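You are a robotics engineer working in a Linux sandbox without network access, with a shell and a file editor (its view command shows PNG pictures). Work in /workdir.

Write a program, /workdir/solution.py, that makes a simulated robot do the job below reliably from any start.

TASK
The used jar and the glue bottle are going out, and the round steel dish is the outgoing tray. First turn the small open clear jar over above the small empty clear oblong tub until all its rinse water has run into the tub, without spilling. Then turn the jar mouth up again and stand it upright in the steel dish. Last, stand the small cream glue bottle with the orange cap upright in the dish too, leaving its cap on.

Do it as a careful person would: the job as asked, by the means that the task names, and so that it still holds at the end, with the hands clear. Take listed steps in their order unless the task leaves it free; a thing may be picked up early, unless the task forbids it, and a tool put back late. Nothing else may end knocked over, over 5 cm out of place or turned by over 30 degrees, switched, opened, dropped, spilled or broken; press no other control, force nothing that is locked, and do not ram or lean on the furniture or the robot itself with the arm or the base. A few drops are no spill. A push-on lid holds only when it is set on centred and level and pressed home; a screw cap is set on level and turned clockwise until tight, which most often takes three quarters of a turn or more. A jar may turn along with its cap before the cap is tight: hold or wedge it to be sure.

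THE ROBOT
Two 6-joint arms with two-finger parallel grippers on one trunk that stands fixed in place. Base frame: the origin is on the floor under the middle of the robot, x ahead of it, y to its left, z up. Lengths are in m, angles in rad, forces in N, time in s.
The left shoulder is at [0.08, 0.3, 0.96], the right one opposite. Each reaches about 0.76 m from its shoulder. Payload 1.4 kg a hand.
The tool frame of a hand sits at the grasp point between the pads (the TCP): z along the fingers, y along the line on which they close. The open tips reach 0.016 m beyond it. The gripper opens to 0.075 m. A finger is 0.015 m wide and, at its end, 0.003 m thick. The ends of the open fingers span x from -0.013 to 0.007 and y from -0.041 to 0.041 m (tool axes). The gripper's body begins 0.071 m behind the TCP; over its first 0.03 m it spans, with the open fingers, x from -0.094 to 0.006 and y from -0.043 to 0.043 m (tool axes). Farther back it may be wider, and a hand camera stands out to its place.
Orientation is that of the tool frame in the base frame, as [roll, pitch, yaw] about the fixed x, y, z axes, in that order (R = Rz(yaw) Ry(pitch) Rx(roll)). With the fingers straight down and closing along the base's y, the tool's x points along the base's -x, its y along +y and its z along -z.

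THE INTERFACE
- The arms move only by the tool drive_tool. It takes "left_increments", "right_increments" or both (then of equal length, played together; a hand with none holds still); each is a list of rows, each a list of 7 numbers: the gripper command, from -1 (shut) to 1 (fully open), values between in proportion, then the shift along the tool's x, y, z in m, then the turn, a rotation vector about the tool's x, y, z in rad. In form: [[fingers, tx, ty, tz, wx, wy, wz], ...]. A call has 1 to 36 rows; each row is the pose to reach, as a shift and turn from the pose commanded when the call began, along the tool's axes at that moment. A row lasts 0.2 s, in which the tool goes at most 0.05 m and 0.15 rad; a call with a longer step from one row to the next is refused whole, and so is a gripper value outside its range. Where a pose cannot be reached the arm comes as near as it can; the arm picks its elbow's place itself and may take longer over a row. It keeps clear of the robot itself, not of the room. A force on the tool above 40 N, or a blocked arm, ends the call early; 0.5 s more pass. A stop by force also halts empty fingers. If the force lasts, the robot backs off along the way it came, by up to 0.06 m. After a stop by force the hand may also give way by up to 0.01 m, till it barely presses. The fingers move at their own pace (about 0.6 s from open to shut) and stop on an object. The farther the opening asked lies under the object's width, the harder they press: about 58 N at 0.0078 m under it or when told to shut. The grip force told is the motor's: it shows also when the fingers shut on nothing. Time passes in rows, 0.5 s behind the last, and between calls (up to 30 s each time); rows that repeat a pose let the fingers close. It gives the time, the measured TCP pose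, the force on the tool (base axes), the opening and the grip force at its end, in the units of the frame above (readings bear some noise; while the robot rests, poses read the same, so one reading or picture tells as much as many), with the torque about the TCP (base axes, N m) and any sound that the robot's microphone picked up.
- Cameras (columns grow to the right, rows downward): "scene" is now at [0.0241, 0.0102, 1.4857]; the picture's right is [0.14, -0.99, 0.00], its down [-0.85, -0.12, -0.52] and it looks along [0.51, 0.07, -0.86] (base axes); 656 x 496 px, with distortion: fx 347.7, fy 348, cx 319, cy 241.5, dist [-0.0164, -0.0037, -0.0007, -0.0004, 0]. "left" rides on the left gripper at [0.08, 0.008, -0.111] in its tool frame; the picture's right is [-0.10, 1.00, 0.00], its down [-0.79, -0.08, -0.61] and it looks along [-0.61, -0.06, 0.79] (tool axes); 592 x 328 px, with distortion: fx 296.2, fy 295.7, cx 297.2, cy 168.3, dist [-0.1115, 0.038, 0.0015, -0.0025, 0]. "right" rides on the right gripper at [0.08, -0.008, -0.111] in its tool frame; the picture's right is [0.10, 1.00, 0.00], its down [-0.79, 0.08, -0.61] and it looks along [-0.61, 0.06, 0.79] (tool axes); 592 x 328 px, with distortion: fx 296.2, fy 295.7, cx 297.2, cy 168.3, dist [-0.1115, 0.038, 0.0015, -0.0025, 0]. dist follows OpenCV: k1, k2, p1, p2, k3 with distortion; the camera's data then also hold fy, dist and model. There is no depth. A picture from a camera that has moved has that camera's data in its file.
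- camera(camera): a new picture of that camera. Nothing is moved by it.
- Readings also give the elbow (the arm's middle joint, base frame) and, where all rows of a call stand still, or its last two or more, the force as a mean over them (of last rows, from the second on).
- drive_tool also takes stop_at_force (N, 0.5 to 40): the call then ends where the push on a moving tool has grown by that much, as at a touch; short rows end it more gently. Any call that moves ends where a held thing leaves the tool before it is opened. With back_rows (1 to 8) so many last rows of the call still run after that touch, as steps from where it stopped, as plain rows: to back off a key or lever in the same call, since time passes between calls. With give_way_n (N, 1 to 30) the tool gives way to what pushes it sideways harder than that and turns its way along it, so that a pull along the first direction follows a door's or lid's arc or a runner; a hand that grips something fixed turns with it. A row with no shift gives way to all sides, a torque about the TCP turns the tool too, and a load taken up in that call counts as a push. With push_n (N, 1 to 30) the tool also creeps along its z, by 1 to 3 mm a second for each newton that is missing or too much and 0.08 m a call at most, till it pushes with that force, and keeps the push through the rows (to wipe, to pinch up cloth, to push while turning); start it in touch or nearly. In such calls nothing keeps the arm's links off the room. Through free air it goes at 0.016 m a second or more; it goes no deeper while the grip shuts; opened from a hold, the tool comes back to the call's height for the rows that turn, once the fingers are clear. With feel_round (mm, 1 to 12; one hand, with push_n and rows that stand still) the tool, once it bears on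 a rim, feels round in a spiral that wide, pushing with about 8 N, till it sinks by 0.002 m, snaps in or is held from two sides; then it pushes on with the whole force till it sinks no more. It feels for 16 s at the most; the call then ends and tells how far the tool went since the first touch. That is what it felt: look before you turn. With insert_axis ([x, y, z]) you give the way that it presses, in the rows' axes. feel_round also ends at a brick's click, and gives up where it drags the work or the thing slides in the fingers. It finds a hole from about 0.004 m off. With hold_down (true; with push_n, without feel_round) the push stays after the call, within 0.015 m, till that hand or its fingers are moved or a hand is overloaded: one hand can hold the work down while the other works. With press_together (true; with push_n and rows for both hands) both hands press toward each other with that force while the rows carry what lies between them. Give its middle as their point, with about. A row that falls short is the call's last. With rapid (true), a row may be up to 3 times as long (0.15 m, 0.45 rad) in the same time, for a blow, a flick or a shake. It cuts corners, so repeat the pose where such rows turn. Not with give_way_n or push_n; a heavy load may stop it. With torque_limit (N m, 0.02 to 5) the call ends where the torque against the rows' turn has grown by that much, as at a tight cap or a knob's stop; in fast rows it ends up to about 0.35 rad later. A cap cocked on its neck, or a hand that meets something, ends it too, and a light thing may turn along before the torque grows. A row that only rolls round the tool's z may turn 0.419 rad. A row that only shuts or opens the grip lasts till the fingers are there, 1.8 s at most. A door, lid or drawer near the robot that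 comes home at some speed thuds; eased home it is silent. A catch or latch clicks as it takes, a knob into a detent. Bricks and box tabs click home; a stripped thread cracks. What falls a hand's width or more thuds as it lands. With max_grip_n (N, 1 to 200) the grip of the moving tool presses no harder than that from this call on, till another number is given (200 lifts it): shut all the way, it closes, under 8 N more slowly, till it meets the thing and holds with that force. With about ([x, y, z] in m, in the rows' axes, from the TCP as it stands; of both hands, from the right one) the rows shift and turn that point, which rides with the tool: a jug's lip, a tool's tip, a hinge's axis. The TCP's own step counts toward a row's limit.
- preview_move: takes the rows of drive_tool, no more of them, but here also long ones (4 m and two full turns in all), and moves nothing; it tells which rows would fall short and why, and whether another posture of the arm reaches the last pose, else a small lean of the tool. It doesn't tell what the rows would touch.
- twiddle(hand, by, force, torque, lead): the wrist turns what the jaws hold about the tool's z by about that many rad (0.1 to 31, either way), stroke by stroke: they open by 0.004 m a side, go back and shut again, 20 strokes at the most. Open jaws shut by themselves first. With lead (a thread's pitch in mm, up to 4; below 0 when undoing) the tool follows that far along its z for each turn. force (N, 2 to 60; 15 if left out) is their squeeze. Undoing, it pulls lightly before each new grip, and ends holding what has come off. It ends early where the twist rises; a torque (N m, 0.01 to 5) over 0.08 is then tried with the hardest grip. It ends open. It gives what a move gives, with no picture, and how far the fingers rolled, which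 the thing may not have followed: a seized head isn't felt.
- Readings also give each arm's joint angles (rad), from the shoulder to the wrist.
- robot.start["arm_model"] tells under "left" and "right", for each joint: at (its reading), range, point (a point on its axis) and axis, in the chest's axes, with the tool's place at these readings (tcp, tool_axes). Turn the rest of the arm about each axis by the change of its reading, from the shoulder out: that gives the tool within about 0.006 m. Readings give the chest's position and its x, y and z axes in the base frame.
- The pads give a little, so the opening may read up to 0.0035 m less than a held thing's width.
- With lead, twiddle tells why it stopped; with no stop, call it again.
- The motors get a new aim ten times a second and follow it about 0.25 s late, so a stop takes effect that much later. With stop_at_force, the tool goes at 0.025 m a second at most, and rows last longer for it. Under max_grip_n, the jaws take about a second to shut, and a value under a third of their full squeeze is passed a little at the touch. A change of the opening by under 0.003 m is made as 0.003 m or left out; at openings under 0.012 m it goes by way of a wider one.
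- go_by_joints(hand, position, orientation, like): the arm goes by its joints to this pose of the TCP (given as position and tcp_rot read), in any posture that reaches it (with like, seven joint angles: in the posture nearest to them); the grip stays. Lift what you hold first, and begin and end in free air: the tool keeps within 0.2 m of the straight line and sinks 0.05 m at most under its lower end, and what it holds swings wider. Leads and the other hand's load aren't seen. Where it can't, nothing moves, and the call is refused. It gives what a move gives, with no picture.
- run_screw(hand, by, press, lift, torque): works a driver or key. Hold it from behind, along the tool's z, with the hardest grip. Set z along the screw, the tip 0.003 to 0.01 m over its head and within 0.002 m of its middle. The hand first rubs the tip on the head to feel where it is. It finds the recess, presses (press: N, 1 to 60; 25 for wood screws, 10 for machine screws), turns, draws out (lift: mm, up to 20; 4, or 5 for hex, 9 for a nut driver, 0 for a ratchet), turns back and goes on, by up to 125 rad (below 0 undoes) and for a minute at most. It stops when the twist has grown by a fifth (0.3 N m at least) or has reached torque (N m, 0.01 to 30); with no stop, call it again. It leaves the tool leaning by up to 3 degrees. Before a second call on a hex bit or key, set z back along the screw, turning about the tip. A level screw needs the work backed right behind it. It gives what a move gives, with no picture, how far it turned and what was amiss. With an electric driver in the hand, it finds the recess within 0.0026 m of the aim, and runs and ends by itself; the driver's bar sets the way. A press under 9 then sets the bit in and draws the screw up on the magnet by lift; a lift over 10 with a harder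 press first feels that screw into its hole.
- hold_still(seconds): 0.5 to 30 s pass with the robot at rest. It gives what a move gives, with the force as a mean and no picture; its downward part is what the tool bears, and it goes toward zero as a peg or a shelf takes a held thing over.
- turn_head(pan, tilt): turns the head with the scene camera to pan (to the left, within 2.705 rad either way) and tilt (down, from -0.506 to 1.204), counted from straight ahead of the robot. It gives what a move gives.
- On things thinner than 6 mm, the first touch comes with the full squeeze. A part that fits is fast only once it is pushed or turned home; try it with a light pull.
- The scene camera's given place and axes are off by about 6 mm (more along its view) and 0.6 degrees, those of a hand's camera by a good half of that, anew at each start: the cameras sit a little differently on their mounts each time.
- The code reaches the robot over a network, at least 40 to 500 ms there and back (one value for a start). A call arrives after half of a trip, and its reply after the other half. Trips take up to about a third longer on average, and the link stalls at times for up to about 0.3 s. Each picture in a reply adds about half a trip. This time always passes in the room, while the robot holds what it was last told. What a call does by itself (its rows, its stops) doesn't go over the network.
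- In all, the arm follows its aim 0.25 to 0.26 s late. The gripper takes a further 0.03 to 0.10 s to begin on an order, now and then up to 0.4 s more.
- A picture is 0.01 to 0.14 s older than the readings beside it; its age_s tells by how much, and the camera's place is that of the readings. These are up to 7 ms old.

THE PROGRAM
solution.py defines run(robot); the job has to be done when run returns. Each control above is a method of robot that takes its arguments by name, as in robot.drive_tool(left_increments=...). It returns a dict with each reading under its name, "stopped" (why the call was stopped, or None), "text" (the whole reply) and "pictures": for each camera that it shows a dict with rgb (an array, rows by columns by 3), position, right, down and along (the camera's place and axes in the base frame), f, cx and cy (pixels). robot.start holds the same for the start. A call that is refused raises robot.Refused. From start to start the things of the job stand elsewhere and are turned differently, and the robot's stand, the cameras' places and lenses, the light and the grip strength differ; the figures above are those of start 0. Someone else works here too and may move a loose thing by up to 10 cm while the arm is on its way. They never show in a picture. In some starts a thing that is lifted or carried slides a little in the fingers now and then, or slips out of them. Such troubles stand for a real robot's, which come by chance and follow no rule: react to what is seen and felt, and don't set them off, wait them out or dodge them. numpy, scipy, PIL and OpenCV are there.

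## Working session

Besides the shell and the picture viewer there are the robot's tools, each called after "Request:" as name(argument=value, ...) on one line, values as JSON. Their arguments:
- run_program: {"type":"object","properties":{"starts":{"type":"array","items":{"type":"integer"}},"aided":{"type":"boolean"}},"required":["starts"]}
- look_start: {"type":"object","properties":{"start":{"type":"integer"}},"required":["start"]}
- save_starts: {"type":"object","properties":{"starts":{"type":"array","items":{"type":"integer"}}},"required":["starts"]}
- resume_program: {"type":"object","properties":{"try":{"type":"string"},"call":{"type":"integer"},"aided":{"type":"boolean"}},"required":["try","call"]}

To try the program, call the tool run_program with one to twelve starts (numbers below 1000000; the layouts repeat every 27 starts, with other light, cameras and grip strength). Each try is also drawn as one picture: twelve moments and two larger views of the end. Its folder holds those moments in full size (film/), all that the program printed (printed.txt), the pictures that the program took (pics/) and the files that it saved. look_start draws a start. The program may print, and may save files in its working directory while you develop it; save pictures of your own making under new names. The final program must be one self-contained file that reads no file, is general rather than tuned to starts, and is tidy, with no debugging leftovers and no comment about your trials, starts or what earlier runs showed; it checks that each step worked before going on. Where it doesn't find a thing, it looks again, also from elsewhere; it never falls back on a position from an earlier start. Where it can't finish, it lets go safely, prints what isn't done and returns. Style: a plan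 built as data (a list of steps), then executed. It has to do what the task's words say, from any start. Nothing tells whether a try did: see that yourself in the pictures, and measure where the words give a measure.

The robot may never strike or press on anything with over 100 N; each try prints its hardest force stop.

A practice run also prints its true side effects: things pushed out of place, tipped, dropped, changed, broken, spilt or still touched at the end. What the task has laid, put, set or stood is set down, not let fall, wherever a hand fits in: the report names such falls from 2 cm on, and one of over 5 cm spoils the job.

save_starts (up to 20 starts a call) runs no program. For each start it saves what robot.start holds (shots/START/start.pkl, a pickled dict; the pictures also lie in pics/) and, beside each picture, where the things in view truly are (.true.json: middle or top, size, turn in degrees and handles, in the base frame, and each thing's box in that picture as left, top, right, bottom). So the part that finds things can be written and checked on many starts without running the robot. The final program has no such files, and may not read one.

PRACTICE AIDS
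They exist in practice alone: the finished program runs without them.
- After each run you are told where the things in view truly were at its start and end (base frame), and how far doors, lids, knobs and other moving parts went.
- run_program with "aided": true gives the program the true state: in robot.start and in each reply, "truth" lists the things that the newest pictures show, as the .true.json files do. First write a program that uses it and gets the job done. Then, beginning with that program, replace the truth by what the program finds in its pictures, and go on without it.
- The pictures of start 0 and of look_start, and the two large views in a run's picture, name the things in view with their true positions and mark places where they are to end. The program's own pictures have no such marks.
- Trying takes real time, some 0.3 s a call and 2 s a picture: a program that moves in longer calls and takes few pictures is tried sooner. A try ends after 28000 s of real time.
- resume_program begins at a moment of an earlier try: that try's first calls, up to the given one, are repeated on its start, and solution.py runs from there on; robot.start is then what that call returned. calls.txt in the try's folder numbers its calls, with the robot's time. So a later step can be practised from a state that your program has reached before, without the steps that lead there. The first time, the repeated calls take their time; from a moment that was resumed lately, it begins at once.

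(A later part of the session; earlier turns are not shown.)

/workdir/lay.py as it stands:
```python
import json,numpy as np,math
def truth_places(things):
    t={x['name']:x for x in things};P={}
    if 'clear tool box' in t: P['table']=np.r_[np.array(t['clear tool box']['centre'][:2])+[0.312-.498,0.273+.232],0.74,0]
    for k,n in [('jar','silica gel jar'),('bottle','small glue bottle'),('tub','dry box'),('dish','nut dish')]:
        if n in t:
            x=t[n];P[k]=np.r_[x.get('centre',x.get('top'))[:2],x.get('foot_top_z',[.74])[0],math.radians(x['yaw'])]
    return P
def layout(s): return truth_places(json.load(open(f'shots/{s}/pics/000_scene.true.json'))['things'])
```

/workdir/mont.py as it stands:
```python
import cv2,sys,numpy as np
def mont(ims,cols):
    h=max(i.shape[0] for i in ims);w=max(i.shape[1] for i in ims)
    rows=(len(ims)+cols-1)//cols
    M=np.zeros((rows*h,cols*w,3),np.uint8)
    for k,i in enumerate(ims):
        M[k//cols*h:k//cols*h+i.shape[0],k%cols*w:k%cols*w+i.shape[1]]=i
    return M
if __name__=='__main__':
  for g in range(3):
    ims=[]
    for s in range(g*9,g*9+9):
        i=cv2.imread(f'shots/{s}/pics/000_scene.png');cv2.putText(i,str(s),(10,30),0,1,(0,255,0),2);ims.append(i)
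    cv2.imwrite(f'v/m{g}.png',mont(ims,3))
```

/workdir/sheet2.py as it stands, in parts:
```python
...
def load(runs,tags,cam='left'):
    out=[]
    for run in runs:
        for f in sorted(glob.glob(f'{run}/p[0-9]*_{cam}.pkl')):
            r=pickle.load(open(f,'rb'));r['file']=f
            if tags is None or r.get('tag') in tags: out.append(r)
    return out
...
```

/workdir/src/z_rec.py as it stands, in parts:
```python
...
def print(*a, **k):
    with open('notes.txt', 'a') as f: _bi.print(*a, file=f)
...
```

```bash
cd /workdir && cat src/c_see.py src/c_shapes.py src/c_eyes.py
```

```text
# ---------------------------------------------------------------------------- matching shapes

class View:
    """A picture as two cues, log brightness and log red over blue, with its camera."""

    def __init__(self, picture):
        self.p = np.array(picture["position"], float)
        self.R = Rotation.from_matrix(np.c_[picture["right"], picture["down"], picture["along"]]).as_matrix()
        self.focal = np.array([picture["f"], picture.get("fy", picture["f"])])
        self.centre = np.array([picture["cx"], picture["cy"]])
        self.dist = picture.get("dist", np.zeros(5))
        rgb = cv2.GaussianBlur(picture["rgb"].astype(np.float32), (0, 0), 0.8) + 6
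        self.cues = np.dstack([np.log(rgb.mean(2)), np.log(rgb[..., 0] / rgb[..., 2])])

    def placed(self, p, R):
        """The same picture with its camera at p, with axes R."""
        other = copy.copy(self)
        other.p, other.R = p, R
        return other

    def within(self, p, R):
        """The same view, told in the axes R at p."""
        return self.placed(R.T @ (self.p - p), R.T @ self.R)

    def project(self, points):
        local = ((points - self.p) @ self.R).astype(np.float32)
        depth = np.maximum(local[..., 2], 1e-3)
        x, y = local[..., 0] / depth, local[..., 1] / depth
        k1, k2, p1, p2, k3 = map(float, self.dist)
        square = np.minimum(x * x + y * y, 2.5)
        bulge = 1 + square * (k1 + square * (k2 + square * k3))
        bent = [x * bulge + 2 * p1 * x * y + p2 * (square + 2 * x * x),
                y * bulge + 2 * p2 * x * y + p1 * (square + 2 * y * y)]
        return (np.stack(bent, -1) * self.focal + self.centre).astype(np.float32)

    def sample(self, points):
        """Cues at points (poses by points by 3); not a number where they are out of sight."""
        return cv2.remap(self.cues, self.project(points), None, cv2.INTER_LINEAR, borderValue=(math.nan, math.nan))

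    def hide(self, centres, radii):
        """Blank out the hull of some balls."""
        around = heading(np.linspace(0, 2 * math.pi, 12, endpoint=False)) @ self.R.T
        rims = self.project(np.asarray(centres)[:, None] + np.reshape(radii, (-1, 1, 1)) * around)
        hull = cv2.convexHull(np.clip(rims, -3000, 3000).reshape(-1, 2).round().astype(np.int32))
        cv2.fillConvexPoly(self.cues, hull, (math.nan, math.nan))

    def balance(self, corner):
        """Count the cues from the colour of the table top that begins at this corner."""
        x, y = np.meshgrid(np.linspace(0.02, 0.4, 20), np.linspace(-0.36, -0.02, 20))
        self.cues -= np.nanmedian(self.sample(corner[:3] + np.dstack([x, y, 0 * x])), (0, 1))


# Tests of an edge. Each takes a function that gives the cues some steps across the edge
# (outward) and along it, and rates every point of the edge from -1 to 1.

def soft(x):
    return x / (1 + np.abs(x))


def change(a, b):
    return soft(np.linalg.norm((a - b) / np.float32([0.15, 0.12]), axis=-1))


def contrast(at):
    return change(at(-1), at(1))


def sharp(at):
    return contrast(at) - change(at(0, -1), at(0, 1))


def cooler(at):
    return soft((at(1) - at(-1))[..., 1] / 0.06)


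def warmer(at):
    return -cooler(at)


def lighter(at):
    return soft((at(-1) - at(1))[..., 0] / 0.15)


def stripe(cue, floor=-1.0):
    """The test for a thin line that stands out to both sides by this much brightness and warmth."""
    def test(at):
        middle, scale = at(0), np.float32(cue) / np.dot(cue, cue)
        return soft(np.maximum(np.minimum((middle - at(-1.3)) @ scale, (middle - at(1.3)) @ scale), floor))
    return test


def patch(colour, tolerance):
    """The test for the rim of a patch with this brightness and warmth, counted from the table's."""
    def likeness(cues):
        return 1 / (1 + (((cues - np.float32(colour)) / np.float32(tolerance)) ** 2).sum(-1))
    return lambda at: likeness(at(-1)) - likeness(at(1))


def hoop(height, half, corner=None, count=32):
    """Points round a level circle or rounded rectangle, and their outward normals."""
    half = np.broadcast_to(half, 2)
    corner = half[0] if corner is None else corner
    normals = heading(np.linspace(0, 2 * math.pi, 720) + 1e-4)
    points = normals * corner + np.sign(normals) * np.r_[half - corner, 0] + UP * height
    along = np.r_[0, np.cumsum(np.linalg.norm(np.diff(points, axis=0), axis=1))]
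    at = (np.arange(count) + 0.5) / count * along[-1]
    points, normals = ([np.interp(at, along, column) for column in part.T] for part in (points, normals))
    return np.transpose(points), unit(np.transpose(normals))


def line(start, end, normal, count=20):
    return np.linspace(start, end, count), np.tile(normal, (count, 1))


@dataclass
class Edge:
    """A line by which a thing shows, and the test for it. With a lower hoop as well, it is the
    outline of the wall between the two; ends tells how much its top, sides and foot count."""
    test: callable
    upper: tuple
    lower: tuple = None
    ends: tuple = (1, 1, 1)
    weight: float = 1.0

    def seen_from(self, eyes):
        """Points, outward normals and weights, for eyes given in the thing's axes."""
        points, normals = self.upper
        if self.lower is None:
            return points, normals, np.full((len(eyes), len(points)), self.weight / len(points))
        lower, (top, sides, foot) = self.lower[0], self.ends
        facing = np.cross(np.cross(UP, normals), points - lower)
        front = eyes @ facing.T > (facing * points).sum(1)
        parts = [(np.where(front[..., None], lower, points), np.where(front[..., None], self.lower[1], normals),
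                  np.where(front, foot, top))]
        turning = front.astype(int) - np.roll(front, 1, 1)
        steps = np.linspace(0.1, 0.9, 5)[:, None]
        for k in (turning.argmax(1), turning.argmin(1)):
            side = lower[k, None] + steps * (points - lower)[k, None]
            parts.append((side, np.broadcast_to(normals[k, None], side.shape),
                          np.repeat(front.any(1)[:, None] * sides, len(steps), 1)))
        points, normals, weights = map(np.hstack, zip(*parts))
        return points, normals, self.weight * weights / np.maximum(weights.sum(1, keepdims=True), 1e-6)


def lattice(spread, step):
    """All rows within +- spread, no more than step apart."""
    ticks = [np.linspace(-s, s, 1 + 2 * math.ceil(s / (d + 1e-9))) for s, d in zip(spread, step)]
    return np.stack(np.meshgrid(*ticks), -1).reshape(-1, len(ticks))


@dataclass
class Sighting:
    foot: np.ndarray
    R: np.ndarray
    pose: np.ndarray
    score: float


@dataclass
class Shape:
    """The edges of a thing. A pose of it is the place of its foot, its yaw, and its lean
    about x and y; it leans about the point at the height of its plainest edge."""
    edges: list
    least: float        # the lowest score at which it counts as found
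    pivot: float = 0.0
    enough: float = 1.0     # with this share of it in sight, the hidden rest is partly excused

    def frames(self, poses):
        R = turn(0, poses[..., 4]) @ turn(1, poses[..., 5]) @ turn(2, poses[..., 3])
        return poses[..., :3] + self.pivot * (UP - R[..., 2]), R

    def match(self, view, poses, pixels):
        """For each pose, how well the picture shows the edges there, and what share of them is in sight."""
        feet, R = self.frames(poses)
        eyes, back = ((view.p - feet)[:, None] @ R)[:, 0], np.swapaxes(R, 1, 2)
        total = seen = 0
        for edge in self.edges:
            points, normals, weights = edge.seen_from(eyes)
            points, normals = feet[:, None] + points @ back, normals @ back
            step = pixels / view.focal[0] * ((points - view.p) @ view.R[:, 2:])
            outward, onward = step * normals, step * np.cross(R[:, None, :, 2], normals)
            values = edge.test(lambda across, along=0: view.sample(points + across * outward + along * onward))
            total, seen = total + np.nansum(values * weights, 1), seen + (np.isfinite(values) * weights).sum(1)
        whole = sum(edge.weight for edge in self.edges)
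        return total / whole / np.sqrt(np.maximum(seen / whole, self.enough)), seen / whole

    def locate(self, view, guess, spread, step, pixels=3.0):
        """Try poses in steps over guess +- spread, first the place and yaw, then the lean at the
        best spots, and refine those by sampling. Gives the best sighting, or None if it is too faint."""
        rng, step = np.random.default_rng(0), np.asarray(step, float)
        leaning = np.arange(6) > 3
        spots, leans = guess + lattice(spread * ~leaning, step), lattice(spread * leaning, step)
        scale = np.add(spread, 1.5 * step) + 1e-9

        def rate(poses, width):
            return self.match(view, poses, width)[0] - 0.02 * (((poses - guess) / scale) ** 2)[:, [2, 4, 5]].sum(1)

        scores = np.concatenate([rate(part, pixels) for part in np.array_split(spots, len(spots) // 2000 + 1)])
        found = []
        for _ in range(4):
            pose, scatter = spots[scores.argmax()], np.diag(step)
            scores[(np.abs(spots - pose) <= 1.5 * step).all(1)] -= 1
            pose = pose + leans[rate(pose + leans, pixels).argmax()]
            for width in np.maximum(pixels * 0.85 ** np.arange(10), 1.3):
                poses = pose + rng.normal(size=(200, len(scatter))) @ scatter
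                best = poses[np.argsort(-rate(poses, width))[:24]]
                scatter = np.vstack([(best - pose) * 0.21, np.diag(step) * 0.04])
                pose = best.mean(0)
            found.append((rate(pose[None], 1.5)[0], pose))
        score, pose = max(found, key=lambda pair: pair[0])
        return Sighting(*self.frames(pose), pose, score) if score >= self.least else None


# ---------------------------------------------------------------------------- how the things look

TUB_RIM = hoop(TUB_HEIGHT - 0.002, TUB_HALF, TUB_CORNER, 48)
TUB_FOOT = hoop(0.002, (0.069, 0.034), 0.012, 48)
DISH_RIM = hoop(DISH_HEIGHT, DISH_RADIUS, count=48)
DISH_FLOOR = hoop(DISH_FLOOR_Z - TABLE_Z, DISH_FLOOR_RADIUS, count=48)
CAP_TOP, CAP_FOOT = hoop(BOTTLE_HEIGHT, CAP_RADIUS), hoop(0.091, CAP_RADIUS)
BOTTLE_WALL = hoop(0.08, BOTTLE_RADIUS), hoop(0.002, BOTTLE_RADIUS)
WATER_LINE = Edge(stripe((0, -0.06), floor=0), hoop(0.006, 0.0295))   # bluish, gone once the jar is empty
WATER = Shape([WATER_LINE], 0.17, RING_HEIGHT, 0.25)

TABLE_CORNER = Shape([Edge(cooler, line((0.02, -0.007, 0), (0.5, -0.007, 0), (0, 1, 0))),
                      Edge(lighter, line((0.02, 0, 0), (0.5, 0, 0), (0, 1, 0))),
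                      Edge(cooler, line((0.007, -0.02, 0), (0.007, -0.4, 0), (-1, 0, 0)), weight=2)], 0.55, enough=0.25)
FROM_AFAR = {
    "dish": Shape([Edge(sharp, DISH_RIM), Edge(cooler, DISH_RIM), Edge(lighter, DISH_FLOOR),
                   Edge(patch((0, -0.38), (0.6, 0.12)), DISH_FLOOR)], 0.28),
    "jar": Shape([Edge(cooler, hoop(0.053, JAR_RADIUS), hoop(0.003, JAR_RADIUS), (0, 1, 1)),
                  Edge(cooler, hoop(RING_HEIGHT, 0.028), hoop(0.06, 0.028), (1, 0, 0), 0.5),
                  Edge(stripe((0.12, -0.03)), hoop(RING_HEIGHT, 0.0252), weight=1.5)], 0.26),
    "bottle": Shape([Edge(patch((0.21, 0.18), (0.18, 0.09)), CAP_TOP, weight=2), Edge(lighter, CAP_TOP, weight=0.5),
                     Edge(warmer, CAP_TOP, CAP_FOOT, (1, 0.5, 1), 0.5),
                     Edge(patch((0, -0.08), (0.3, 0.06)), *BOTTLE_WALL, (0, 2, 0.5))], 0.18),
    "tub": Shape([Edge(cooler, TUB_RIM, TUB_FOOT), Edge(patch((0.1, -0.17), (0.3, 0.08)), TUB_RIM, TUB_FOOT)], 0.33),
}
CLOSE_UP = {
    "jar": Shape([Edge(sharp, hoop(RING_HEIGHT, NECK_RADIUS)), Edge(sharp, hoop(RING_HEIGHT, RING_RADIUS)),
                  WATER_LINE], 0.17, RING_HEIGHT, 0.25),
    "bottle": Shape([Edge(sharp, CAP_TOP), Edge(warmer, CAP_TOP, CAP_FOOT),
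                     Edge(sharp, *BOTTLE_WALL, (0, 2, 1))], 0.24, BOTTLE_HEIGHT, 0.25),
    "dish": Shape([Edge(sharp, DISH_RIM), Edge(cooler, DISH_RIM, weight=0.5), Edge(sharp, DISH_FLOOR)],
                  0.17, DISH_HEIGHT, 0.25),
    "tub": Shape([Edge(cooler, TUB_RIM, TUB_FOOT), Edge(sharp, TUB_RIM), Edge(sharp, TUB_FOOT, weight=0.5)],
                 0.19, TUB_HEIGHT, 0.25),
}
LEAN_TRUST = {"jar": 1.0, "bottle": 1.0, "dish": 0.4, "tub": 0.4}     # flat things show their lean poorly

# A finger's outline for the hand camera, in tool axes, with y counted from its inner face.
FINGER_BACK = np.array([(0.007, 0.003, 0.011), (0.006, 0.0068, -0.007), (0.006, 0.023, -0.047)])
FINGER_FACE = np.array([(-0.0084, 0, 0.0135), (-0.0375, 0, -0.030)])
FINGER_ENDS = np.array([(0.007, 0, 0.015), (0.006, 0.024, -0.07), (-0.06, 0, -0.06), (-0.06, 0.024, -0.07)])
RACK = np.array([(0.007, y, z) for y in (-0.06, 0.06) for z in (-0.065, -0.1)])


def finger(points, side, opening):
    return (points + (0, opening / 2, 0)) * (1, side, 1)


OPEN_FINGERS = Shape([Edge(contrast, line(*finger(ends, side, MAX_OPENING), (0, side * way, 0), 12))
                      for ends, way in ((FINGER_BACK[:2], 1), (FINGER_BACK[1:], 1), (FINGER_FACE, -1))
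                      for side in (-1, 1)], 0.5)


class Eyes:
    """Finds the things on the table, and measures them with the hand camera.
    A place is the middle of a thing's foot and its yaw."""

    def __init__(self, robot, hand):
        self.robot, self.hand = robot, hand
        self.mount = View(robot.start["pictures"]["left"]).within(hand.p, hand.R)
        fingers = OPEN_FINGERS.locate(self.mount, np.zeros(6), (0.008,) * 3 + (0,) * 3, (0.002,) * 3 + (0,) * 3)
        self.lens = self.mount.p - (fingers.foot if fingers else 0)    # where the fingers show the camera to sit
        self.picture = self.mount   # the latest one of the hand camera, in tool axes
        self.twist = np.eye(3)      # turns the tool's axes as read into its true ones

    def from_hand(self, p, R):
        return self.picture.placed(p + R @ self.picture.p, R @ self.picture.R)

    def look(self, load):
        """Take a hand picture, see how the load sits in it, and blank out the fingers and the load."""
        view = View(self.robot.camera(camera="left")["pictures"]["left"])
        self.hand.R = view.R @ self.mount.R.T
        self.hand.p = view.p - self.hand.R @ self.mount.p
        self.picture = view.placed(self.lens, self.mount.R)
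        if load:
            self.check_load(load)
        for side in (-1, 1):
            self.picture.hide(finger(np.vstack([FINGER_BACK, FINGER_FACE, FINGER_ENDS]), side, self.hand.width), 0.002)
        self.picture.hide(RACK, 0.002)
        if load and load.name == "jar":
            ring = load.foot + hoop(RING_HEIGHT, 0.0255, count=16)[0] @ load.axes().T
            for piece in zip(ring, np.roll(ring, 1, 0)):
                self.picture.hide(piece, 0.004)
        elif load:
            self.picture.hide(load.foot + np.outer((0.008, 0.105), load.axis), BOTTLE_RADIUS + 0.003)

    def check_load(self, load):
        """Follow a slide in the fingers. Without its water line the jar shows only its ring;
        then its foot is taken to have moved along its axis alone."""
        view = self.picture.within(load.foot, load.axes())
        found = CLOSE_UP[load.name].locate(view, np.zeros(6), (0.009, 0.003, 0.024, 0, rad(3), rad(6)),
                                           (0.0015, 0.0015, 0.004, 0, rad(1.5), rad(1.5)))
        if found is None:
            return
        foot, axis = found.foot, found.R[:, 2]
        if load.name == "jar":
            load.wet = WATER.match(view, found.pose[None], 1.5)[0][0] > WATER.least
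            if not load.wet:
                ring = foot + RING_HEIGHT * axis
                foot = UP * (ring[2] - RING_HEIGHT)
                axis = unit(ring - foot)
        load.foot, load.axis = load.foot + load.axes() @ foot, load.axes() @ axis

    def share_seen(self, name, place, points, R):
        """What share of a thing the hand camera would see from each of these tool points."""
        poses = np.tile(np.r_[place, 0, 0], (len(points), 1))
        poses[:, :3] -= points
        return CLOSE_UP[name].match(self.from_hand(np.zeros(3), R), poses, 3)[1]

    def measure(self, name, place, reach, lean, trust=0.0):
        """The place of a thing within reach of the given one, as the latest hand picture has it, or None.
        The thing stands upright, so the lean that it seems to have is, as far as trusted, the tool's twist."""
        shape, view = CLOSE_UP[name], self.from_hand(self.hand.p, self.twist @ self.hand.R)
        pivot = UP * shape.pivot
        pace = 4.5 * np.linalg.norm(place[:3] + pivot - view.p) / view.focal[0]
        spin = rad(3) * (name == "tub")
        found = shape.locate(view, np.r_[place, 0, 0], (reach, reach, min(reach, 0.024), 2 * spin, lean, lean),
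                             (pace, pace, min(3 * pace, reach / 2), spin, lean / 4, lean / 4))
        if found is None:
            return None
        level = Rotation.from_rotvec(trust * rotvec(uprighting(found.R[:, 2]))).as_matrix()
        self.twist = level @ self.twist
        return np.r_[self.hand.p + level @ (found.pose[:3] + pivot - self.hand.p) - pivot, found.pose[3]]

    def from_head(self, load):
        """A head picture with the arm blanked out."""
        view = View(self.robot.camera(camera="scene")["pictures"]["scene"])
        arm, hand = self.hand.arm, self.hand
        q = arm.posture(hand.p, hand.R)
        joints = [arm.base + UP * 0.06, *arm.chain(q), hand.p - 0.11 * hand.R[:, 2]]
        for link in zip(joints, joints[1:]):
            view.hide(link, 0.055)
        for centre, radius in zip(*arm.balls(q, hand.balls(load))):
            view.hide([centre], radius + 0.015)
        return view

    def survey(self, view, places, names):
        """Bring the places of these things up to date. One whose place is hidden keeps it;
        one that has left its place is sought on the whole table, and forgotten if it is not found."""
        if "table" not in places:
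            corner = TABLE_CORNER.locate(view, np.r_[0.31, 0.25, TABLE_Z, 0, 0, 0], (0.15, 0.15, 0, 0, 0, 0),
                                         (0.006, 0.006, 0, 0, 0, 0), 2.5)
            if corner is None:
                return
            places["table"] = np.r_[corner.foot + (0.004, -0.003, 0), 0]
        corner = places["table"][:3]
        view.balance(corner)
        view.hide(corner + [(0.34, -0.095, 0.01), (0.39, -0.095, 0.01)], 0.025)    # the orange nozzle pack
        for name, shape in FROM_AFAR.items():
            if name in names:
                step = np.array((0.009, 0.009, 0, rad(11), 0, 0) if name == "tub" else (0.005, 0.005, 0, 0, 0, 0))
                found = None
                if name in places:
                    pose = np.r_[places[name], 0, 0]
                    if shape.match(view, pose[None], 2.5)[1][0] < 0.75:
                        continue
                    found = shape.locate(view, pose, step, step, 2.5)
                    del places[name]
                found = found or shape.locate(view, np.r_[corner + (0.22, -0.19, 0), 0, 0, 0],
                                              (0.22, 0.19, 0, rad(85) * (name == "tub"), 0, 0), step, 2.5)
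                if found:
                    places[name] = found.pose[:4]
            if name in places and name != "tub":
                radius, height = {"dish": (0.066, 0.02), "jar": (0.028, 0.065), "bottle": (0.018, 0.1)}[name]
                view.hide(places[name][:3] + np.outer((0.015, height), UP), radius)
```

```bash
cd /workdir && ls runs/015_start17 && cat runs/015_start17/notes.txt | cut -c1-220 && cat lg.py t17.py
```

```text
calls.txt
film
film.png
log.pkl
notes.txt
p001_scene.pkl
p002_scene.pkl
p003_left.pkl
p004_left.pkl
p005_left.pkl
p006_left.pkl
p007_left.pkl
p008_scene.pkl
p009_left.pkl
p010_scene.pkl
p011_left.pkl
pics
printed.txt
solution.py
    2 p001 survey [0.85 0.52 0.36 0.49 0.61] {'dish': [-11, 14], 'jar': [-8, 12], 'bottle': [-10, 7], 'tub': [-7, 12]}
  grasp jar 120 az 95
    5 p002 survey [0.52 0.49 0.61] {'dish': [-10, 13], 'jar': [-8, 12], 'bottle': [-11, 7], 'tub': [-7, 12]}
    6 p003 take:jar/sight:jar                           jar sc 0.41 d [  8 -15   8] rel [   7   15 -130] tw [1.  2.7] true-app [-1  2] lag [-1 -3 -4]
    9 p004 take:jar/come_down:jar                       jar sc 0.40 d [ 2  4 -1] rel [   0    6 -133] tw [1.  2.7] true-app [-3 -1] lag [-1  0 -1]
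   12 p005 take:jar/come_down:jar                       jar sc 0.43 d [-2  1  1] rel [ -1   3 -77] tw [1.  2.7] true-app [-1 -2] lag [-1  1 -7]
   14 p006 take:jar/come_down:jar                       jar sc 0.33 d [ 0 -1  1] rel [ -2   2 -34] tw [1.  2.7] true-app [-1 -1] lag [-2  1 -8]
   17 p007    load sc 0.40 grip [-3  0 35] pitch 121 side 0 wet True 0.40 w 0.062
   19 p008 survey [0.51 0.54] {'dish': [-10, 11], 'bottle': [-10, 8], 'tub': [-7, 12]}
   20 p009    load sc 0.35 grip [-4  0 35] pitch 120 side 1 wet False 0.17 w 0.062
   20 p009 pour/sight:tub                               tub sc 0.35 d [  8 -20  12] rel [  14  -23 -140] tw [1.8 1.1] true-app [-1  8] lag [ 5 -3 17]
   22 p010 survey [0.53 0.52 0.5 ] {'dish': [-10, 13], 'bottle': [-10, 8], 'tub': [-8, 11]}
   23 p011    load sc 0.31 grip [-4  0 35] pitch 120 side 0 wet False 0.07 w 0.062
   23 p011 pour                                         tub sc 0.40 d [ 9 -3  0] rel [ -47  -10 -158] tw [0. 0.] true-app [-10  11] lag [ 4 -1  5]
Trouble while trying to empty the jar into the tub: the arm did not arrive (it fell short)
   * moved tub [ 0.615 -0.046  0.77 ] -> [ 0.617 -0.034  0.781] tilt 20 call 25
   * stopped 25 stopped (left hand): the force on the tool passed its limit at 40 N (the readings are from after the stop); the commanded pose is now the measured one
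   * moved tub [ 0.617 -0.034  0.781] -> [ 0.624 -0.025  0.77 ] tilt 0 call 26
   * stopped 26 stopped in row 2 (left hand): the force on the tool passed its limit at 40 N (the readings are from after the stop); the commanded pose is now the measured one
Trouble while trying to recover: the arm did not arrive (stopped in row 2 (left hand): the force on the tool passed its limit at 40 N (the readings are from after the stop); the commanded pose is now the measured one)
Trouble while trying to empty the jar into the tub: no free way for the arm
   * moved tub [ 0.624 -0.025  0.77 ] -> [ 0.625 -0.016  0.77 ] tilt 0 call 28
   * stopped 28 stopped in row 5 (left hand): the force on the tool passed its limit at 40 N (the readings are from after the stop); the commanded pose is now the measured one
Trouble while trying to recover: the arm did not arrive (stopped in row 5 (left hand): the force on the tool passed its limit at 40 N (the readings are from after the stop); the commanded pose is now the measured one)
Trouble while trying to empty the jar into the tub: no free way for the arm
   * moved tub [ 0.624 -0.016  0.77 ] -> [ 0.623 -0.007  0.77 ] tilt 0 call 30
   * stopped 30 stopped in row 4 (left hand): the force on the tool passed its limit at 40 N (the readings are from after the stop); the commanded pose is now the measured one
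Trouble while trying to recover: the arm did not arrive (stopped in row 4 (left hand): the force on the tool passed its limit at 40 N (the readings are from after the stop); the commanded pose is now the measured one)
Trouble while trying to empty the jar into the tub: no free way for the arm
   * moved tub [ 0.623 -0.007  0.77 ] -> [0.62  0.002 0.77 ] tilt 0 call 32
   * stopped 32 stopped in row 3 (left hand): the force on the tool passed its limit at 40 N (the readings are from after the stop); the commanded pose is now the measured one
Trouble while trying to recover: the arm did not arrive (stopped in row 3 (left hand): the force on the tool passed its limit at 40 N (the readings are from after the stop); the commanded pose is now the measured one)
Trouble while trying to let go safely: no free way for the arm
Not done: empty the jar into the tub; stand the jar in the dish; take the glue bottle; stand the glue bottle in the dish; draw the hand back
cpu 9 calls 32 seats {} true {'jar': [205, 49], 'bottle': [-31, 181]}
import sys,pickle,numpy as np
np.set_printoptions(precision=4,suppress=True,linewidth=220)
log,st=pickle.load(open(sys.argv[1]+'/log.pkl','rb'))
a,b=int(sys.argv[2]),int(sys.argv[3])
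for c,n,k,r in log:
    if a<=c<=b:
        rows=k.get('left_increments',[[0]*7])
        print(c,n[:5],len(rows),np.round(rows[-1],4),f"t{r['time']} p{r['left_position']} rot{r['left_tcp_rot']} F{r['left_ft_force']} w{r['left_grip_width']} g{r['left_grasp_force']}",(r['stopped'] or '')[:30])
from dv import *
D=np.degrees
def data(run):
    log,st=pickle.load(open(run+'/log.pkl','rb'));arm=Arm(st)
    rd=lambda r:(np.array(r['left_position']),Rotation.from_euler('xyz',r['left_tcp_rot']).as_matrix())
    aim=rd(st);out=[];prev=arm.joints(arm.posture(*aim))
    for c,n,k,r in log:
        if n!='drive_tool': continue
        rows=np.array(k['left_increments']);p0,R0=aim
        P=p0+rows[:,1:4]@R0.T;R=R0@Rotation.from_rotvec(rows[:,4:]).as_matrix()
        J=arm.joints(arm.posture(np.vstack([p0,P]),np.concatenate([[R0],R])));aim=(P[-1],R[-1])
        if r['stopped']: aim=rd(r);prev=arm.joints(arm.posture(*aim));continue
        m=arm.joints(arm.posture(*rd(r)))
        out.append((c,J,m,prev,rd(r)[0],aim[0]));prev=m
    return arm,out
if __name__=='__main__':
    arm,out=data(sys.argv[1])
    for c,J,m,prev,p,a in out:
        print(c,'move',D(J[-1]-J[0]).round(1),'lag',D(J[-1]-m).round(2),((a-p)*1000).round())
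```

```bash
cd /workdir && export OMP_NUM_THREADS=1 OPENBLAS_NUM_THREADS=1 && cat dv.py && python3 - <<'E'
import pickle,numpy as np
np.set_printoptions(precision=3,suppress=True,linewidth=220)
log,st=pickle.load(open('runs/015_start17/log.pkl','rb'))
for c,n,k,r in log:
    if 21<=c<=26:
        print('=====',c,n,{a:b for a,b in k.items() if a!='left_increments'})
        if 'left_increments' in k: print(np.array(k['left_increments'])[[0,1,2,-3,-2,-1]] if len(k['left_increments'])>5 else k['left_increments'], len(k['left_increments']))
        print(r['text'][:1500])
print(st['arm_model']['left'])
E
```

```text
"""offline replay helpers"""
exec(''.join(open(f'/workdir/src/{f}.py').read() for f in ['a_head','b_arm','c_see','c_shapes','d_hand','c_eyes','e_plan']))
import pickle,sys,glob,functools,time,types
from mont import mont
from lay import truth_places
np.set_printoptions(precision=3,suppress=True,linewidth=220)
cv2.setNumThreads(1)
class Fake:
    def __init__(s,start): s.start=start;s.pic=None
    def camera(s,camera): return {'pictures':s.pic}
@functools.cache
def rig(run):
    st=pickle.load(open(run+'/log.pkl','rb'))[1]
    if 'pictures' not in st:
        st['pictures']=pickle.load(open(f"shots/{run.split('start')[1]}/start.pkl",'rb'))['pictures']
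    f=Fake(st);h=Hand(f);return f,h,Eyes(f,h)
def replay(file):
    r=pickle.load(open(file,'rb'));f,h,e=rig(file.rsplit('/',1)[0]);f.pic=r['pictures'];h.read(r['read']);r['file']=file
    ld=r['state']['load'];ld=ld and Load(*ld);e.twist=r['state'].get('twist',np.eye(3))
    return r,h,e,ld
def draw(pic,v,items,box,sc,label):
    x0,y0,x1,y1=box;im=pic['rgb'][...,::-1].copy();im[np.isnan(v.cues[...,0])]//=3
    im=cv2.resize(cv2.convertScaleAbs(im[y0:y1,x0:x1],alpha=1.3),None,fx=sc,fy=sc,interpolation=cv2.INTER_CUBIC if sc>1 else cv2.INTER_AREA)
    for shape,foot,R,col in items:
        eye=((v.p-foot)@R)[None]
        for e in shape.edges:
            p,n,w=e.seen_from(eye);p=p.reshape(-1,3)[w[0]>0]
            for u in (v.project(foot+p@R.T)-(x0,y0)+.5)*sc-.5:
                if np.abs(u).max()<1e4: cv2.circle(im,tuple(np.round(u).astype(int).tolist()),1,col,-1)
    cv2.putText(im,label,(4,12),0,.4,(0,255,255),1);return im
===== 21 drive_tool {}
[[-1.0, -0.0004347279413568169, -0.007341126659052103, 0.004717800194296261, 0.017430646130335556, 0.004985354082106596, -0.0004613586597848213], [-1.0, -0.0017210770680027739, -0.021951720377902564, 0.014220812219213267, 0.05456529691079826, 0.015366562549374168, -0.0010923317088228823], [-1.0, -0.0036873553484589824, -0.03644005395469463, 0.023793226638977146, 0.09563857732540836, 0.02646231587273633, -0.0012236570755706627], [-1.0, -0.006545374348091678, -0.05076284837117498, 0.033387457845153796, 0.14229353262882924, 0.03857535077966962, -0.0006551287622487232], [-1.0, -0.00841895977602041, -0.05783579182498053, 0.03816155839854557, 0.1685858599879104, 0.045172445039066964, 1.7435619926578672e-17]] 5
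time: 30.7
left_position: [0.6755, -0.0489, 0.9199]
left_tcp_rot: [-2.276, -0.195, -1.947]
left_ft_force: [-13.2, 5.4, -1.4]
left_wrist_torque: [0.03, -0.14, 0.05]
left_grip_width: 0.062
left_grasp_force: 41.0
left_joint angles: [0.436, 1.201, 0.0, 0.576, 0.485, 1.489, 1.759]
left_elbow: [0.301, 0.188, 1.0549]
right_position: [0.3054, -0.3001, 0.8842]
right_tcp_rot: [3.133, 0.0, 3.141]
right_ft_force: [0.2, 0.9, -0.3]
right_wrist_torque: [0.01, 0.01, -0.01]
right_grip_width: 0.075
right_grasp_force: 0.0
right_joint angles: [-0.005, 0.14, 0.0, 2.066, 0.935, 1.562, -0.005]
right_elbow: [0.1171, -0.3, 1.2209]
left joints allow a turn about the tool's z of: [0.175, -0.175]
chest position: [-0.0001, 0.0, 0.96]
chest axes: [[1.0, 0.0, 0.0], [0.0, 1.0, 0.0], [0.0, 0.0, 1.0]]
head pan, tilt: [0.202, 1.0]
===== 24 drive_tool {}
[[-1.     0.    -0.007  0.007  0.002  0.     0.011]
 [-1.     0.001 -0.008  0.007  0.013  0.003  0.077]
 [-1.     0.002 -0.009  0.008  0.03   0.006  0.141]
 [-1.     0.048 -0.047 -0.069  0.942 -0.723  1.645]
 [-1.     0.048 -0.047 -0.071  0.971 -0.745  1.632]
 [-1.     0.048 -0.047 -0.071  0.971 -0.745  1.632]] 36
time: 33.2
left_position: [0.6791, -0.0498, 0.9082]
left_tcp_rot: [-2.302, -0.19, -1.944]
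left_ft_force: [-15.2, 5.6, -1.5]
left_wrist_torque: [-0.09, -0.11, 0.05]
left_grip_width: 0.0616
left_grasp_force: 38.8
left_joint angles: [0.435, 1.316, 0.0, 0.37, 0.604, 1.489, 1.754]
left_elbow: [0.3102, 0.184, 1.026]
left hand out of reach, approached as far as the arm can: row 1 (row 1: the arm is stretched; short by 0.004 m and 0.0 rad)
right_position: [0.3054, -0.3001, 0.8842]
right_tcp_rot: [3.133, 0.0, 3.141]
right_ft_force: [0.6, 0.3, -0.6]
right_wrist_torque: [0.04, -0.08, -0.04]
right_grip_width: 0.075
right_grasp_force: 0.1
right_joint angles: [-0.005, 0.14, 0.0, 2.066, 0.935, 1.562, -0.005]
right_elbow: [0.1171, -0.3, 1.2209]
left joints allow a turn about the tool's z of: [0.0, -0.175]
chest position: [-0.0001, 0.0, 0.96]
chest axes: [[1.0, 0.0, 0.0], [0.0, 1.0, 0.0], [0.0, 0.0, 1.0]]
head pan, tilt: [0.202, 1.0]
===== 25 hold_still {'seconds': 0.5}
time: 34.3
left_position: [0.6634, -0.0436, 0.8575]
left_tcp_rot: [-2.424, -0.185, -1.923]
left_ft_force: [-10.7, 3.9, -3.9]
left_mean force: [-27.0, 11.8, -3.27]
left_wrist_torque: [0.0, 0.06, 0.01]
left_grip_width: 0.0616
left_grasp_force: 37.8
left_joint angles: [0.436, 1.323, 0.0, 0.476, 0.609, 1.487, 1.754]
left_elbow: [0.3103, 0.184, 1.025]
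right_position: [0.3054, -0.3001, 0.8842]
right_tcp_rot: [3.133, 0.0, 3.141]
right_ft_force: [0.0, -0.5, -0.2]
right_mean force: [0.14, -0.13, -0.07]
right_wrist_torque: [0.0, 0.0, 0.04]
right_grip_width: 0.075
right_grasp_force: 0.1
right_joint angles: [-0.005, 0.14, 0.0, 2.066, 0.935, 1.562, -0.005]
right_elbow: [0.1171, -0.3, 1.2209]
chest position: [-0.0001, 0.0, 0.96]
chest axes: [[1.0, 0.0, 0.0], [0.0, 1.0, 0.0], [0.0, 0.0, 1.0]]
head pan, tilt: [0.202, 1.0]
stops so far: 1, the hardest at 40 N
stopped (left hand): the force on the tool passed its limit at 40 N (the readings are from after the stop); the commanded pose is now the measured one
===== 26 drive_tool {}
[[-1.     0.001 -0.004 -0.004  0.     0.     0.   ]
 [-1.     0.003 -0.012 -0.011  0.     0.     0.   ]
 [-1.     0.005 -0.02  -0.018  0.     0.     0.   ]
 [-1.     0.007 -0.029 -0.026  0.     0.     0.   ]
 [-1.     0.009 -0.037 -0.033  0.     0.     0.   ]
 [-1.     0.011 -0.041 -0.037  0.     0.     0.   ]] 6
time: 35.2
left_position: [0.6539, -0.0401, 0.8327]
left_tcp_rot: [-2.489, -0.18, -1.913]
left_ft_force: [-4.6, 2.2, -2.8]
left_wrist_torque: [-0.02, 0.07, -0.02]
left_grip_width: 0.0616
left_grasp_force: 38.0
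left_joint angles: [0.436, 1.339, 0.0, 0.504, 0.63, 1.485, 1.756]
left_elbow: [0.3111, 0.1829, 1.0209]
right_position: [0.3054, -0.3001, 0.8842]
right_tcp_rot: [3.133, 0.0, 3.141]
right_ft_force: [-0.1, 0.5, 0.2]
right_wrist_torque: [0.0, -0.01, -0.01]
right_grip_width: 0.075
right_grasp_force: 0.0
right_joint angles: [-0.005, 0.14, 0.0, 2.066, 0.935, 1.562, -0.005]
right_elbow: [0.1171, -0.3, 1.2209]
left joints allow a turn about the tool's z of: [0.0, -0.175]
chest position: [-0.0001, 0.0, 0.96]
chest axes: [[1.0, 0.0, 0.0], [0.0, 1.0, 0.0], [0.0, 0.0, 1.0]]
head pan, tilt: [0.202, 1.0]
stops so far: 2, the hardest at 40 N
stopped in row 2 (left hand): the force on the tool passed its limit at 40 N (the readings are from after the stop); the commanded pose is now the measured one
{'at': [0.00454, 0.4653, 0.0, 1.62682, 1.03899, 1.57743, -0.00506], 'range': [[-2.58309, 3.01942], [-1.53589, 2.05949], [0.0, 0.0], [0.03491, 3.05433], [-1.53589, 1.53589], [0.03491, 3.10669], [-2.05949, 2.05949]], 'point': [[0.06, 0.3, -0.0409], [0.08, 0.2999, 0.0], [0.08, 0.2999, 0.0], [0.1985, 0.2993, 0.2359], [0.4408, 0.2982, 0.1659], [0.4811, 0.2981, 0.0924], [0.4419, 0.2985, 0.0567]], 'axis': [[0.0, 0.0, -1.0], [0.0045, 1.0, 0.0], [0.0, 0.0, 0.0], [0.0045, 1.0, 0.0], [0.0045, 1.0, 0.0], [0.9999, -0.0045, 0.0104], [-0.0104, -0.0065, 0.9999]], 'slides': [False, False, False, False, False, False, False], 'tcp': [0.3993, 0.2998, -0.0748], 'tool_axes': [[-0.9999, 0.0096, -0.0104], [0.0095, 0.9999, 0.0066], [0.0104, 0.0065, -0.9999]]}
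```

View /workdir/runs/015_start17/film.png

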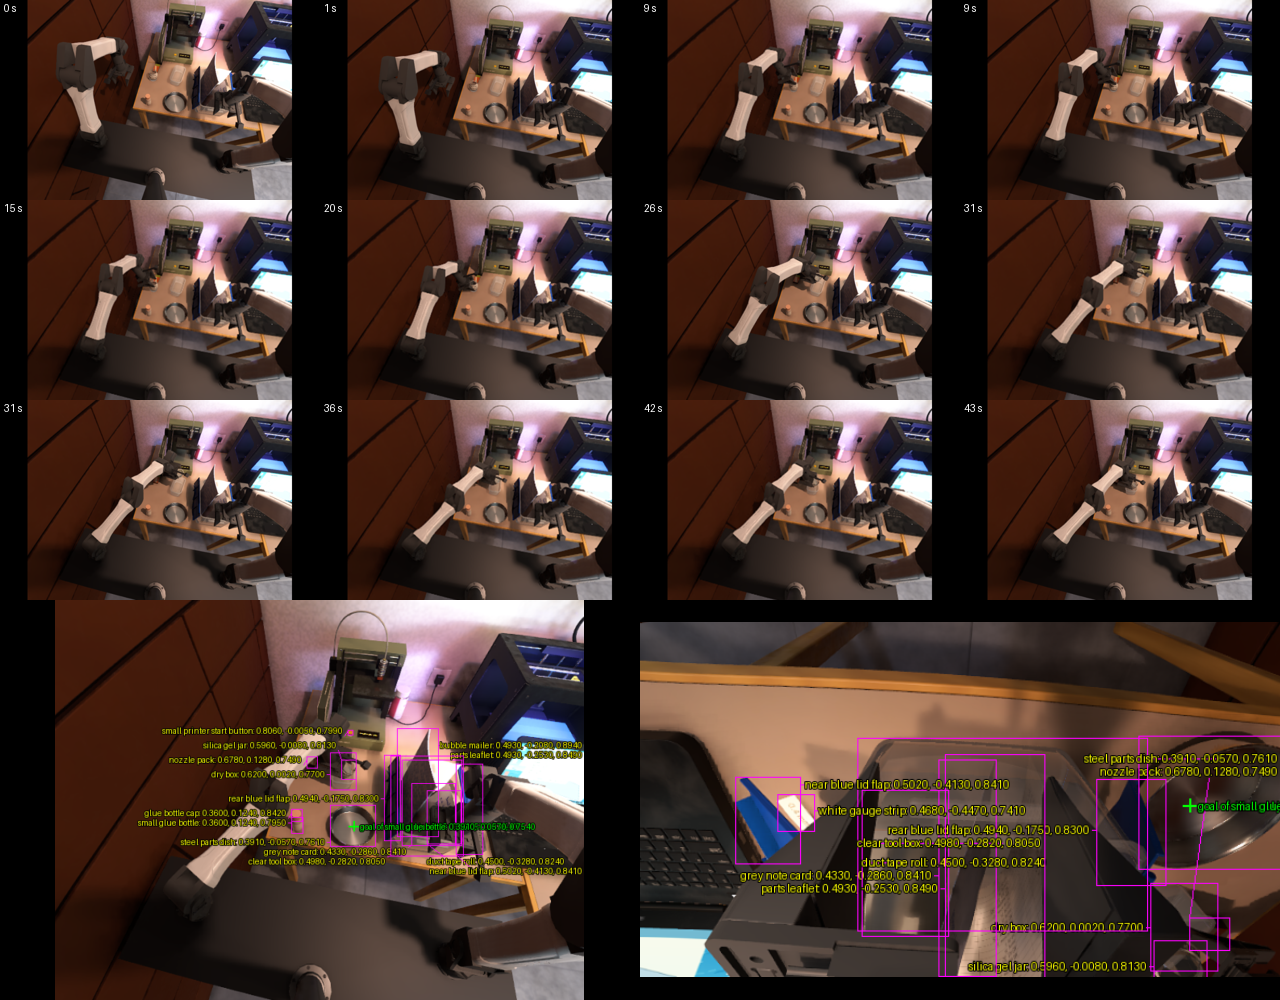

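```bash
cd /workdir && export OMP_NUM_THREADS=1 OPENBLAS_NUM_THREADS=1 && cat runs/015_start5/notes.txt | cut -c1-200 | sed -n 14,70p; python3 - <<'E'
import pickle,numpy as np,glob
for run in sorted(glob.glob('runs/01[345]_*')):
    log,st=pickle.load(open(run+'/log.pkl','rb'))
    for c,n,k,r in log:
        for l in r['text'].split('\n'):
            if not any(l.startswith(x) for x in ('time','left_','right_','chest','head','left joints','right joints','stops so')) and not l.startswith(('-','{',' ')) : print(run,c,l[:250])
E
```

```text
   23 p011 pour                                         tub sc 0.35 d [ 3  3 -5] rel [ -44  -20 -160] tw [0. 0.] true-app [-10   7] lag [ 6 -1  4]
   28 p012    load sc 0.34 grip [ 0  2 30] pitch 128 side 4 wet False 0.07 w 0.0607
   30 p013 survey [] {'dish': [6, 16], 'bottle': [6, 9], 'tub': [6, 11]}
   31 p014    load sc 0.30 grip [ 0  2 30] pitch 129 side 4 wet False 0.07 w 0.0607
   31 p014 stand:jar/sight:dish                         dish sc 0.40 d [ -8 -29  10] rel [  65  -78 -167] tw [0.4 1.6] true-app [ 2 14] lag [-3 -2 -3]
Trouble while trying to stand the jar in the dish: the arm did not arrive (it fell short)
   37 p015 survey [0.45 0.47 0.56] {'dish': [7, 11], 'bottle': [6, 8], 'tub': [5, 11]}
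   39 p016 survey [0.35 0.47] {'dish': [5, 16], 'bottle': [6, 8], 'tub': [5, 11]}
   40 p017    load sc 0.31 grip [ 0  2 38] pitch 128 side 4 wet False 0.03 w 0.0607
   40 p017 stand:jar/sight:dish                         dish sc 0.53 d [ -8 -20   2] rel [  -4  -77 -140] tw [0.9 1.6] true-app [1 9] lag [ 21 -14   2]
Trouble while trying to stand the jar in the dish: the arm did not arrive (it fell short)
   45 p018 survey [0.45 0.47 0.56] {'dish': [8, 11], 'bottle': [6, 8], 'tub': [5, 11]}
   47 p019 survey [0.37 0.31] {'dish': [4, 15], 'bottle': [7, 8], 'tub': [5, 11]}
   48 p020    load sc 0.32 grip [ 0  2 37] pitch 128 side 4 wet False 0.04 w 0.0607
   48 p020 stand:jar/sight:dish                         dish sc 0.53 d [ -6 -19   2] rel [ -26  -61 -157] tw [1.3 1.7] true-app [-2  8] lag [-2  1 -7]
   51 p021    load sc 0.32 grip [ 0  2 37] pitch 128 side 4 wet False 0.08 w 0.0607
   53 p022    load sc 0.32 grip [ 0  2 37] pitch 128 side 4 wet False 0.05 w 0.0607
Trouble while trying to stand the jar in the dish: the hand does not settle over the dish
   57 p023 survey [0.45 0.45 0.55] {'dish': [7, 11], 'bottle': [6, 9], 'tub': [5, 11]}
   59 p024 survey [0.39] {'dish': [7, 11], 'bottle': [6, 8], 'tub': [5, 11]}
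   60 p025    load sc 0.32 grip [-1  2 43] pitch 127 side 4 wet False 0.10 w 0.0607
   60 p025 stand:jar/sight:dish                         dish sc 0.49 d [ -6 -23   6] rel [   5  -66 -153] tw [0.3 1.5] true-app [-1 12] lag [-1  1 -8]
   62 p026    load sc 0.33 grip [ 0  1 42] pitch 128 side 5 wet False 0.11 w 0.061
   64 p027    load sc 0.35 grip [-1  1 42] pitch 127 side 5 wet False 0.09 w 0.061
   66 p028    load sc 0.35 grip [-1  1 43] pitch 127 side 5 wet False 0.05 w 0.061
  release at 6 lag [ -3   4 -13]
   75 p029 survey [0.37 0.39] {'dish': [11, 6], 'bottle': [6, 8], 'tub': [5, 11]}
   76 p030 stand:jar/confirm:jar/sight:dish             dish sc 0.51 d [  0 -17   1] rel [  -9  -63 -174] tw [1.6 0.7] true-app [-7  6] lag [ 0  5 -8]
   76 p030 stand:jar/confirm:jar                        jar sc 0.21 d [-3  4 12] rel [ -23  -77 -148] tw [1.6 0.7] true-app [-1  4] lag [ 0  5 -8]
  grasp bottle 90 az 80
   79 p031 survey [0.34] {'dish': [4, 18], 'bottle': [6, 9], 'tub': [5, 11]}
   80 p032 take:bottle/sight:bottle                     bottle sc 0.49 d [ -8 -19   5] rel [  -7  -14 -159] tw [1.8 5. ] true-app [ 2 11] lag [ 1  2 -2]
   82 p033 take:bottle/come_down:bottle                 bottle sc 0.47 d [ 0 -2  1] rel [   2    1 -162] tw [1.8 5. ] true-app [ 2 12] lag [ 2  1 -3]
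   85 p034 take:bottle/come_down:bottle                 bottle sc 0.38 d [-1 -2  0] rel [   0    1 -104] tw [1.8 5. ] true-app [ 3 15] lag [-1  4 -7]
   87 p035 take:bottle/come_down:bottle                 bottle sc 0.26 d [1 0 2] rel [  0   3 -61] tw [1.8 5. ] true-app [ 2 15] lag [-3  4 -9]
   90 p036    load sc 0.36 grip [-6  0 67] pitch 91 side 1 wet True 0.05 w 0.033
   92 p037 survey [] {'dish': [7, 11], 'tub': [5, 11]}
   93 p038    load sc 0.33 grip [-5  0 66] pitch 91 side 1 wet True 0.05 w 0.033
   93 p038 stand:bottle/sight:dish                      dish sc 0.39 d [ -7 -34  16] rel [  63  -87 -199] tw [0.8 1.2] true-app [-1 23] lag [ 1 -1 -5]
   98 p039    load sc 0.33 grip [-6  0 68] pitch 91 side 1 wet True 0.05 w 0.033
   98 p039 stand:bottle/come_down:dish                  dish sc 0.35 d [ 3 -3 -9] rel [ -18  -26 -184] tw [0.8 1.2] true-app [-3 26] lag [-23  17  18]
  101 p040    load sc 0.33 grip [-5  0 66] pitch 91 side 0 wet True 0.05 w 0.033
  101 p040 stand:bottle/come_down:dish                  dish sc 0.34 d [ 1  5 -3] rel [ -20  -17 -135] tw [0.8 1.2] true-app [-4 21] lag [-2  6  3]
  105 p041    load sc 0.33 grip [-5  1 66] pitch 91 side 1 wet True 0.05 w 0.033
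  105 p041 stand:bottle/come_down:dish                  dish sc 0.34 d [-1  2  1] rel [ -25  -21 -127] tw [0.8 1.2] true-app [-3 19] lag [ 0  5 18]
  108 p042    load sc 0.34 grip [-9  1 67] pitch 96 side 1 wet True 0.05 w 0.033
  108 p042 stand:bottle/come_down:dish                  dish sc 0.34 d [ 1  3 -3] rel [-19 -20 -98] tw [0.8 1.2] true-app [-4 15] lag [-1  7  6]
   * moved jar [0.389 0.005 0.798] -> [0.387 0.001 0.798] tilt 0 call 109
  110 p043    load sc 0.33 grip [-5  0 65] pitch 91 side 0 wet True 0.05 w 0.033
  110 p043 stand:bottle/come_down:dish                  dish sc 0.33 d [-3 -3  1] rel [-17 -21 -95] tw [0.8 1.2] true-app [-2 18] lag [-1  7  6]
  113 p044    load sc 0.33 grip [-5  0 66] pitch 92 side 1 wet True 0.05 w 0.033
  113 p044 stand:bottle/come_down:dish                  dish sc 0.36 d [-3 -3  1] rel [-30 -30 -89] tw [0.8 1.2] true-app [ 1 21] lag [ 0  5 16]
Trouble while trying to stand the glue bottle in the dish: the hand does not settle over the dish
  117 p045 survey [0.31] {'dish': [5, 19], 'tub': [5, 11]}
  119 p046 survey [] {'dish': [5, 19], 'tub': [5, 11]}
  120 p047    load sc 0.39 grip [-5  0 66] pitch 92 side 0 wet True 0.05 w 0.0328
  120 p047 stand:bottle/sight:dish                      dish sc 0.40 d [-11 -43  17] rel [  57  -94 -150] tw [0.  2.1] true-app [ 6 24] lag [ 0  2 13]
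runs/014_start0 89 left hand out of reach, approached as far as the arm can: row 9 (row 9: joint 4 at its end (1 is at the shoulder); short by 0.008 m and 0.0 rad)
runs/014_start14 16 stopped in row 10 (left hand): the held thing left the tool; the commanded pose is now the measured one
runs/015_start13 21 stopped in row 8 (left hand): the held thing left the tool; the commanded pose is now the measured one
runs/015_start17 24 left hand out of reach, approached as far as the arm can: row 1 (row 1: the arm is stretched; short by 0.004 m and 0.0 rad)
runs/015_start17 25 stopped (left hand): the force on the tool passed its limit at 40 N (the readings are from after the stop); the commanded pose is now the measured one
runs/015_start17 26 stopped in row 2 (left hand): the force on the tool passed its limit at 40 N (the readings are from after the stop); the commanded pose is now the measured one
runs/015_start17 28 stopped in row 5 (left hand): the force on the tool passed its limit at 40 N (the readings are from after the stop); the commanded pose is now the measured one
runs/015_start17 30 left hand out of reach, approached as far as the arm can: row 4 (row 4: the arm is stretched; short by 0.01 m and 0.0 rad)
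runs/015_start17 30 stopped in row 4 (left hand): the force on the tool passed its limit at 40 N (the readings are from after the stop); the commanded pose is now the measured one
runs/015_start17 32 left hand out of reach, approached as far as the arm can: row 3 (row 3: the arm is stretched; short by 0.005 m and 0.0 rad)
runs/015_start17 32 stopped in row 3 (left hand): the force on the tool passed its limit at 40 N (the readings are from after the stop); the commanded pose is now the measured one
runs/015_start21 50 left hand out of reach, approached as far as the arm can: row 9 (row 9: joint 4 at its end (1 is at the shoulder); short by 0.008 m and 0.0 rad)
runs/015_start5 35 left hand out of reach, approached as far as the arm can: row 2 (row 2: joint 4 at its end (1 is at the shoulder); short by 0.008 m and 0.0 rad)
runs/015_start5 96 left hand out of reach, approached as far as the arm can: row 2 (row 2: joint 4 at its end (1 is at the shoulder); short by 0.005 m and 0.0 rad)
runs/015_start5 97 left hand out of reach, approached as far as the arm can: row 3 (row 3: joint 4 at its end (1 is at the shoulder); short by 0.004 m and 0.017 rad)
```

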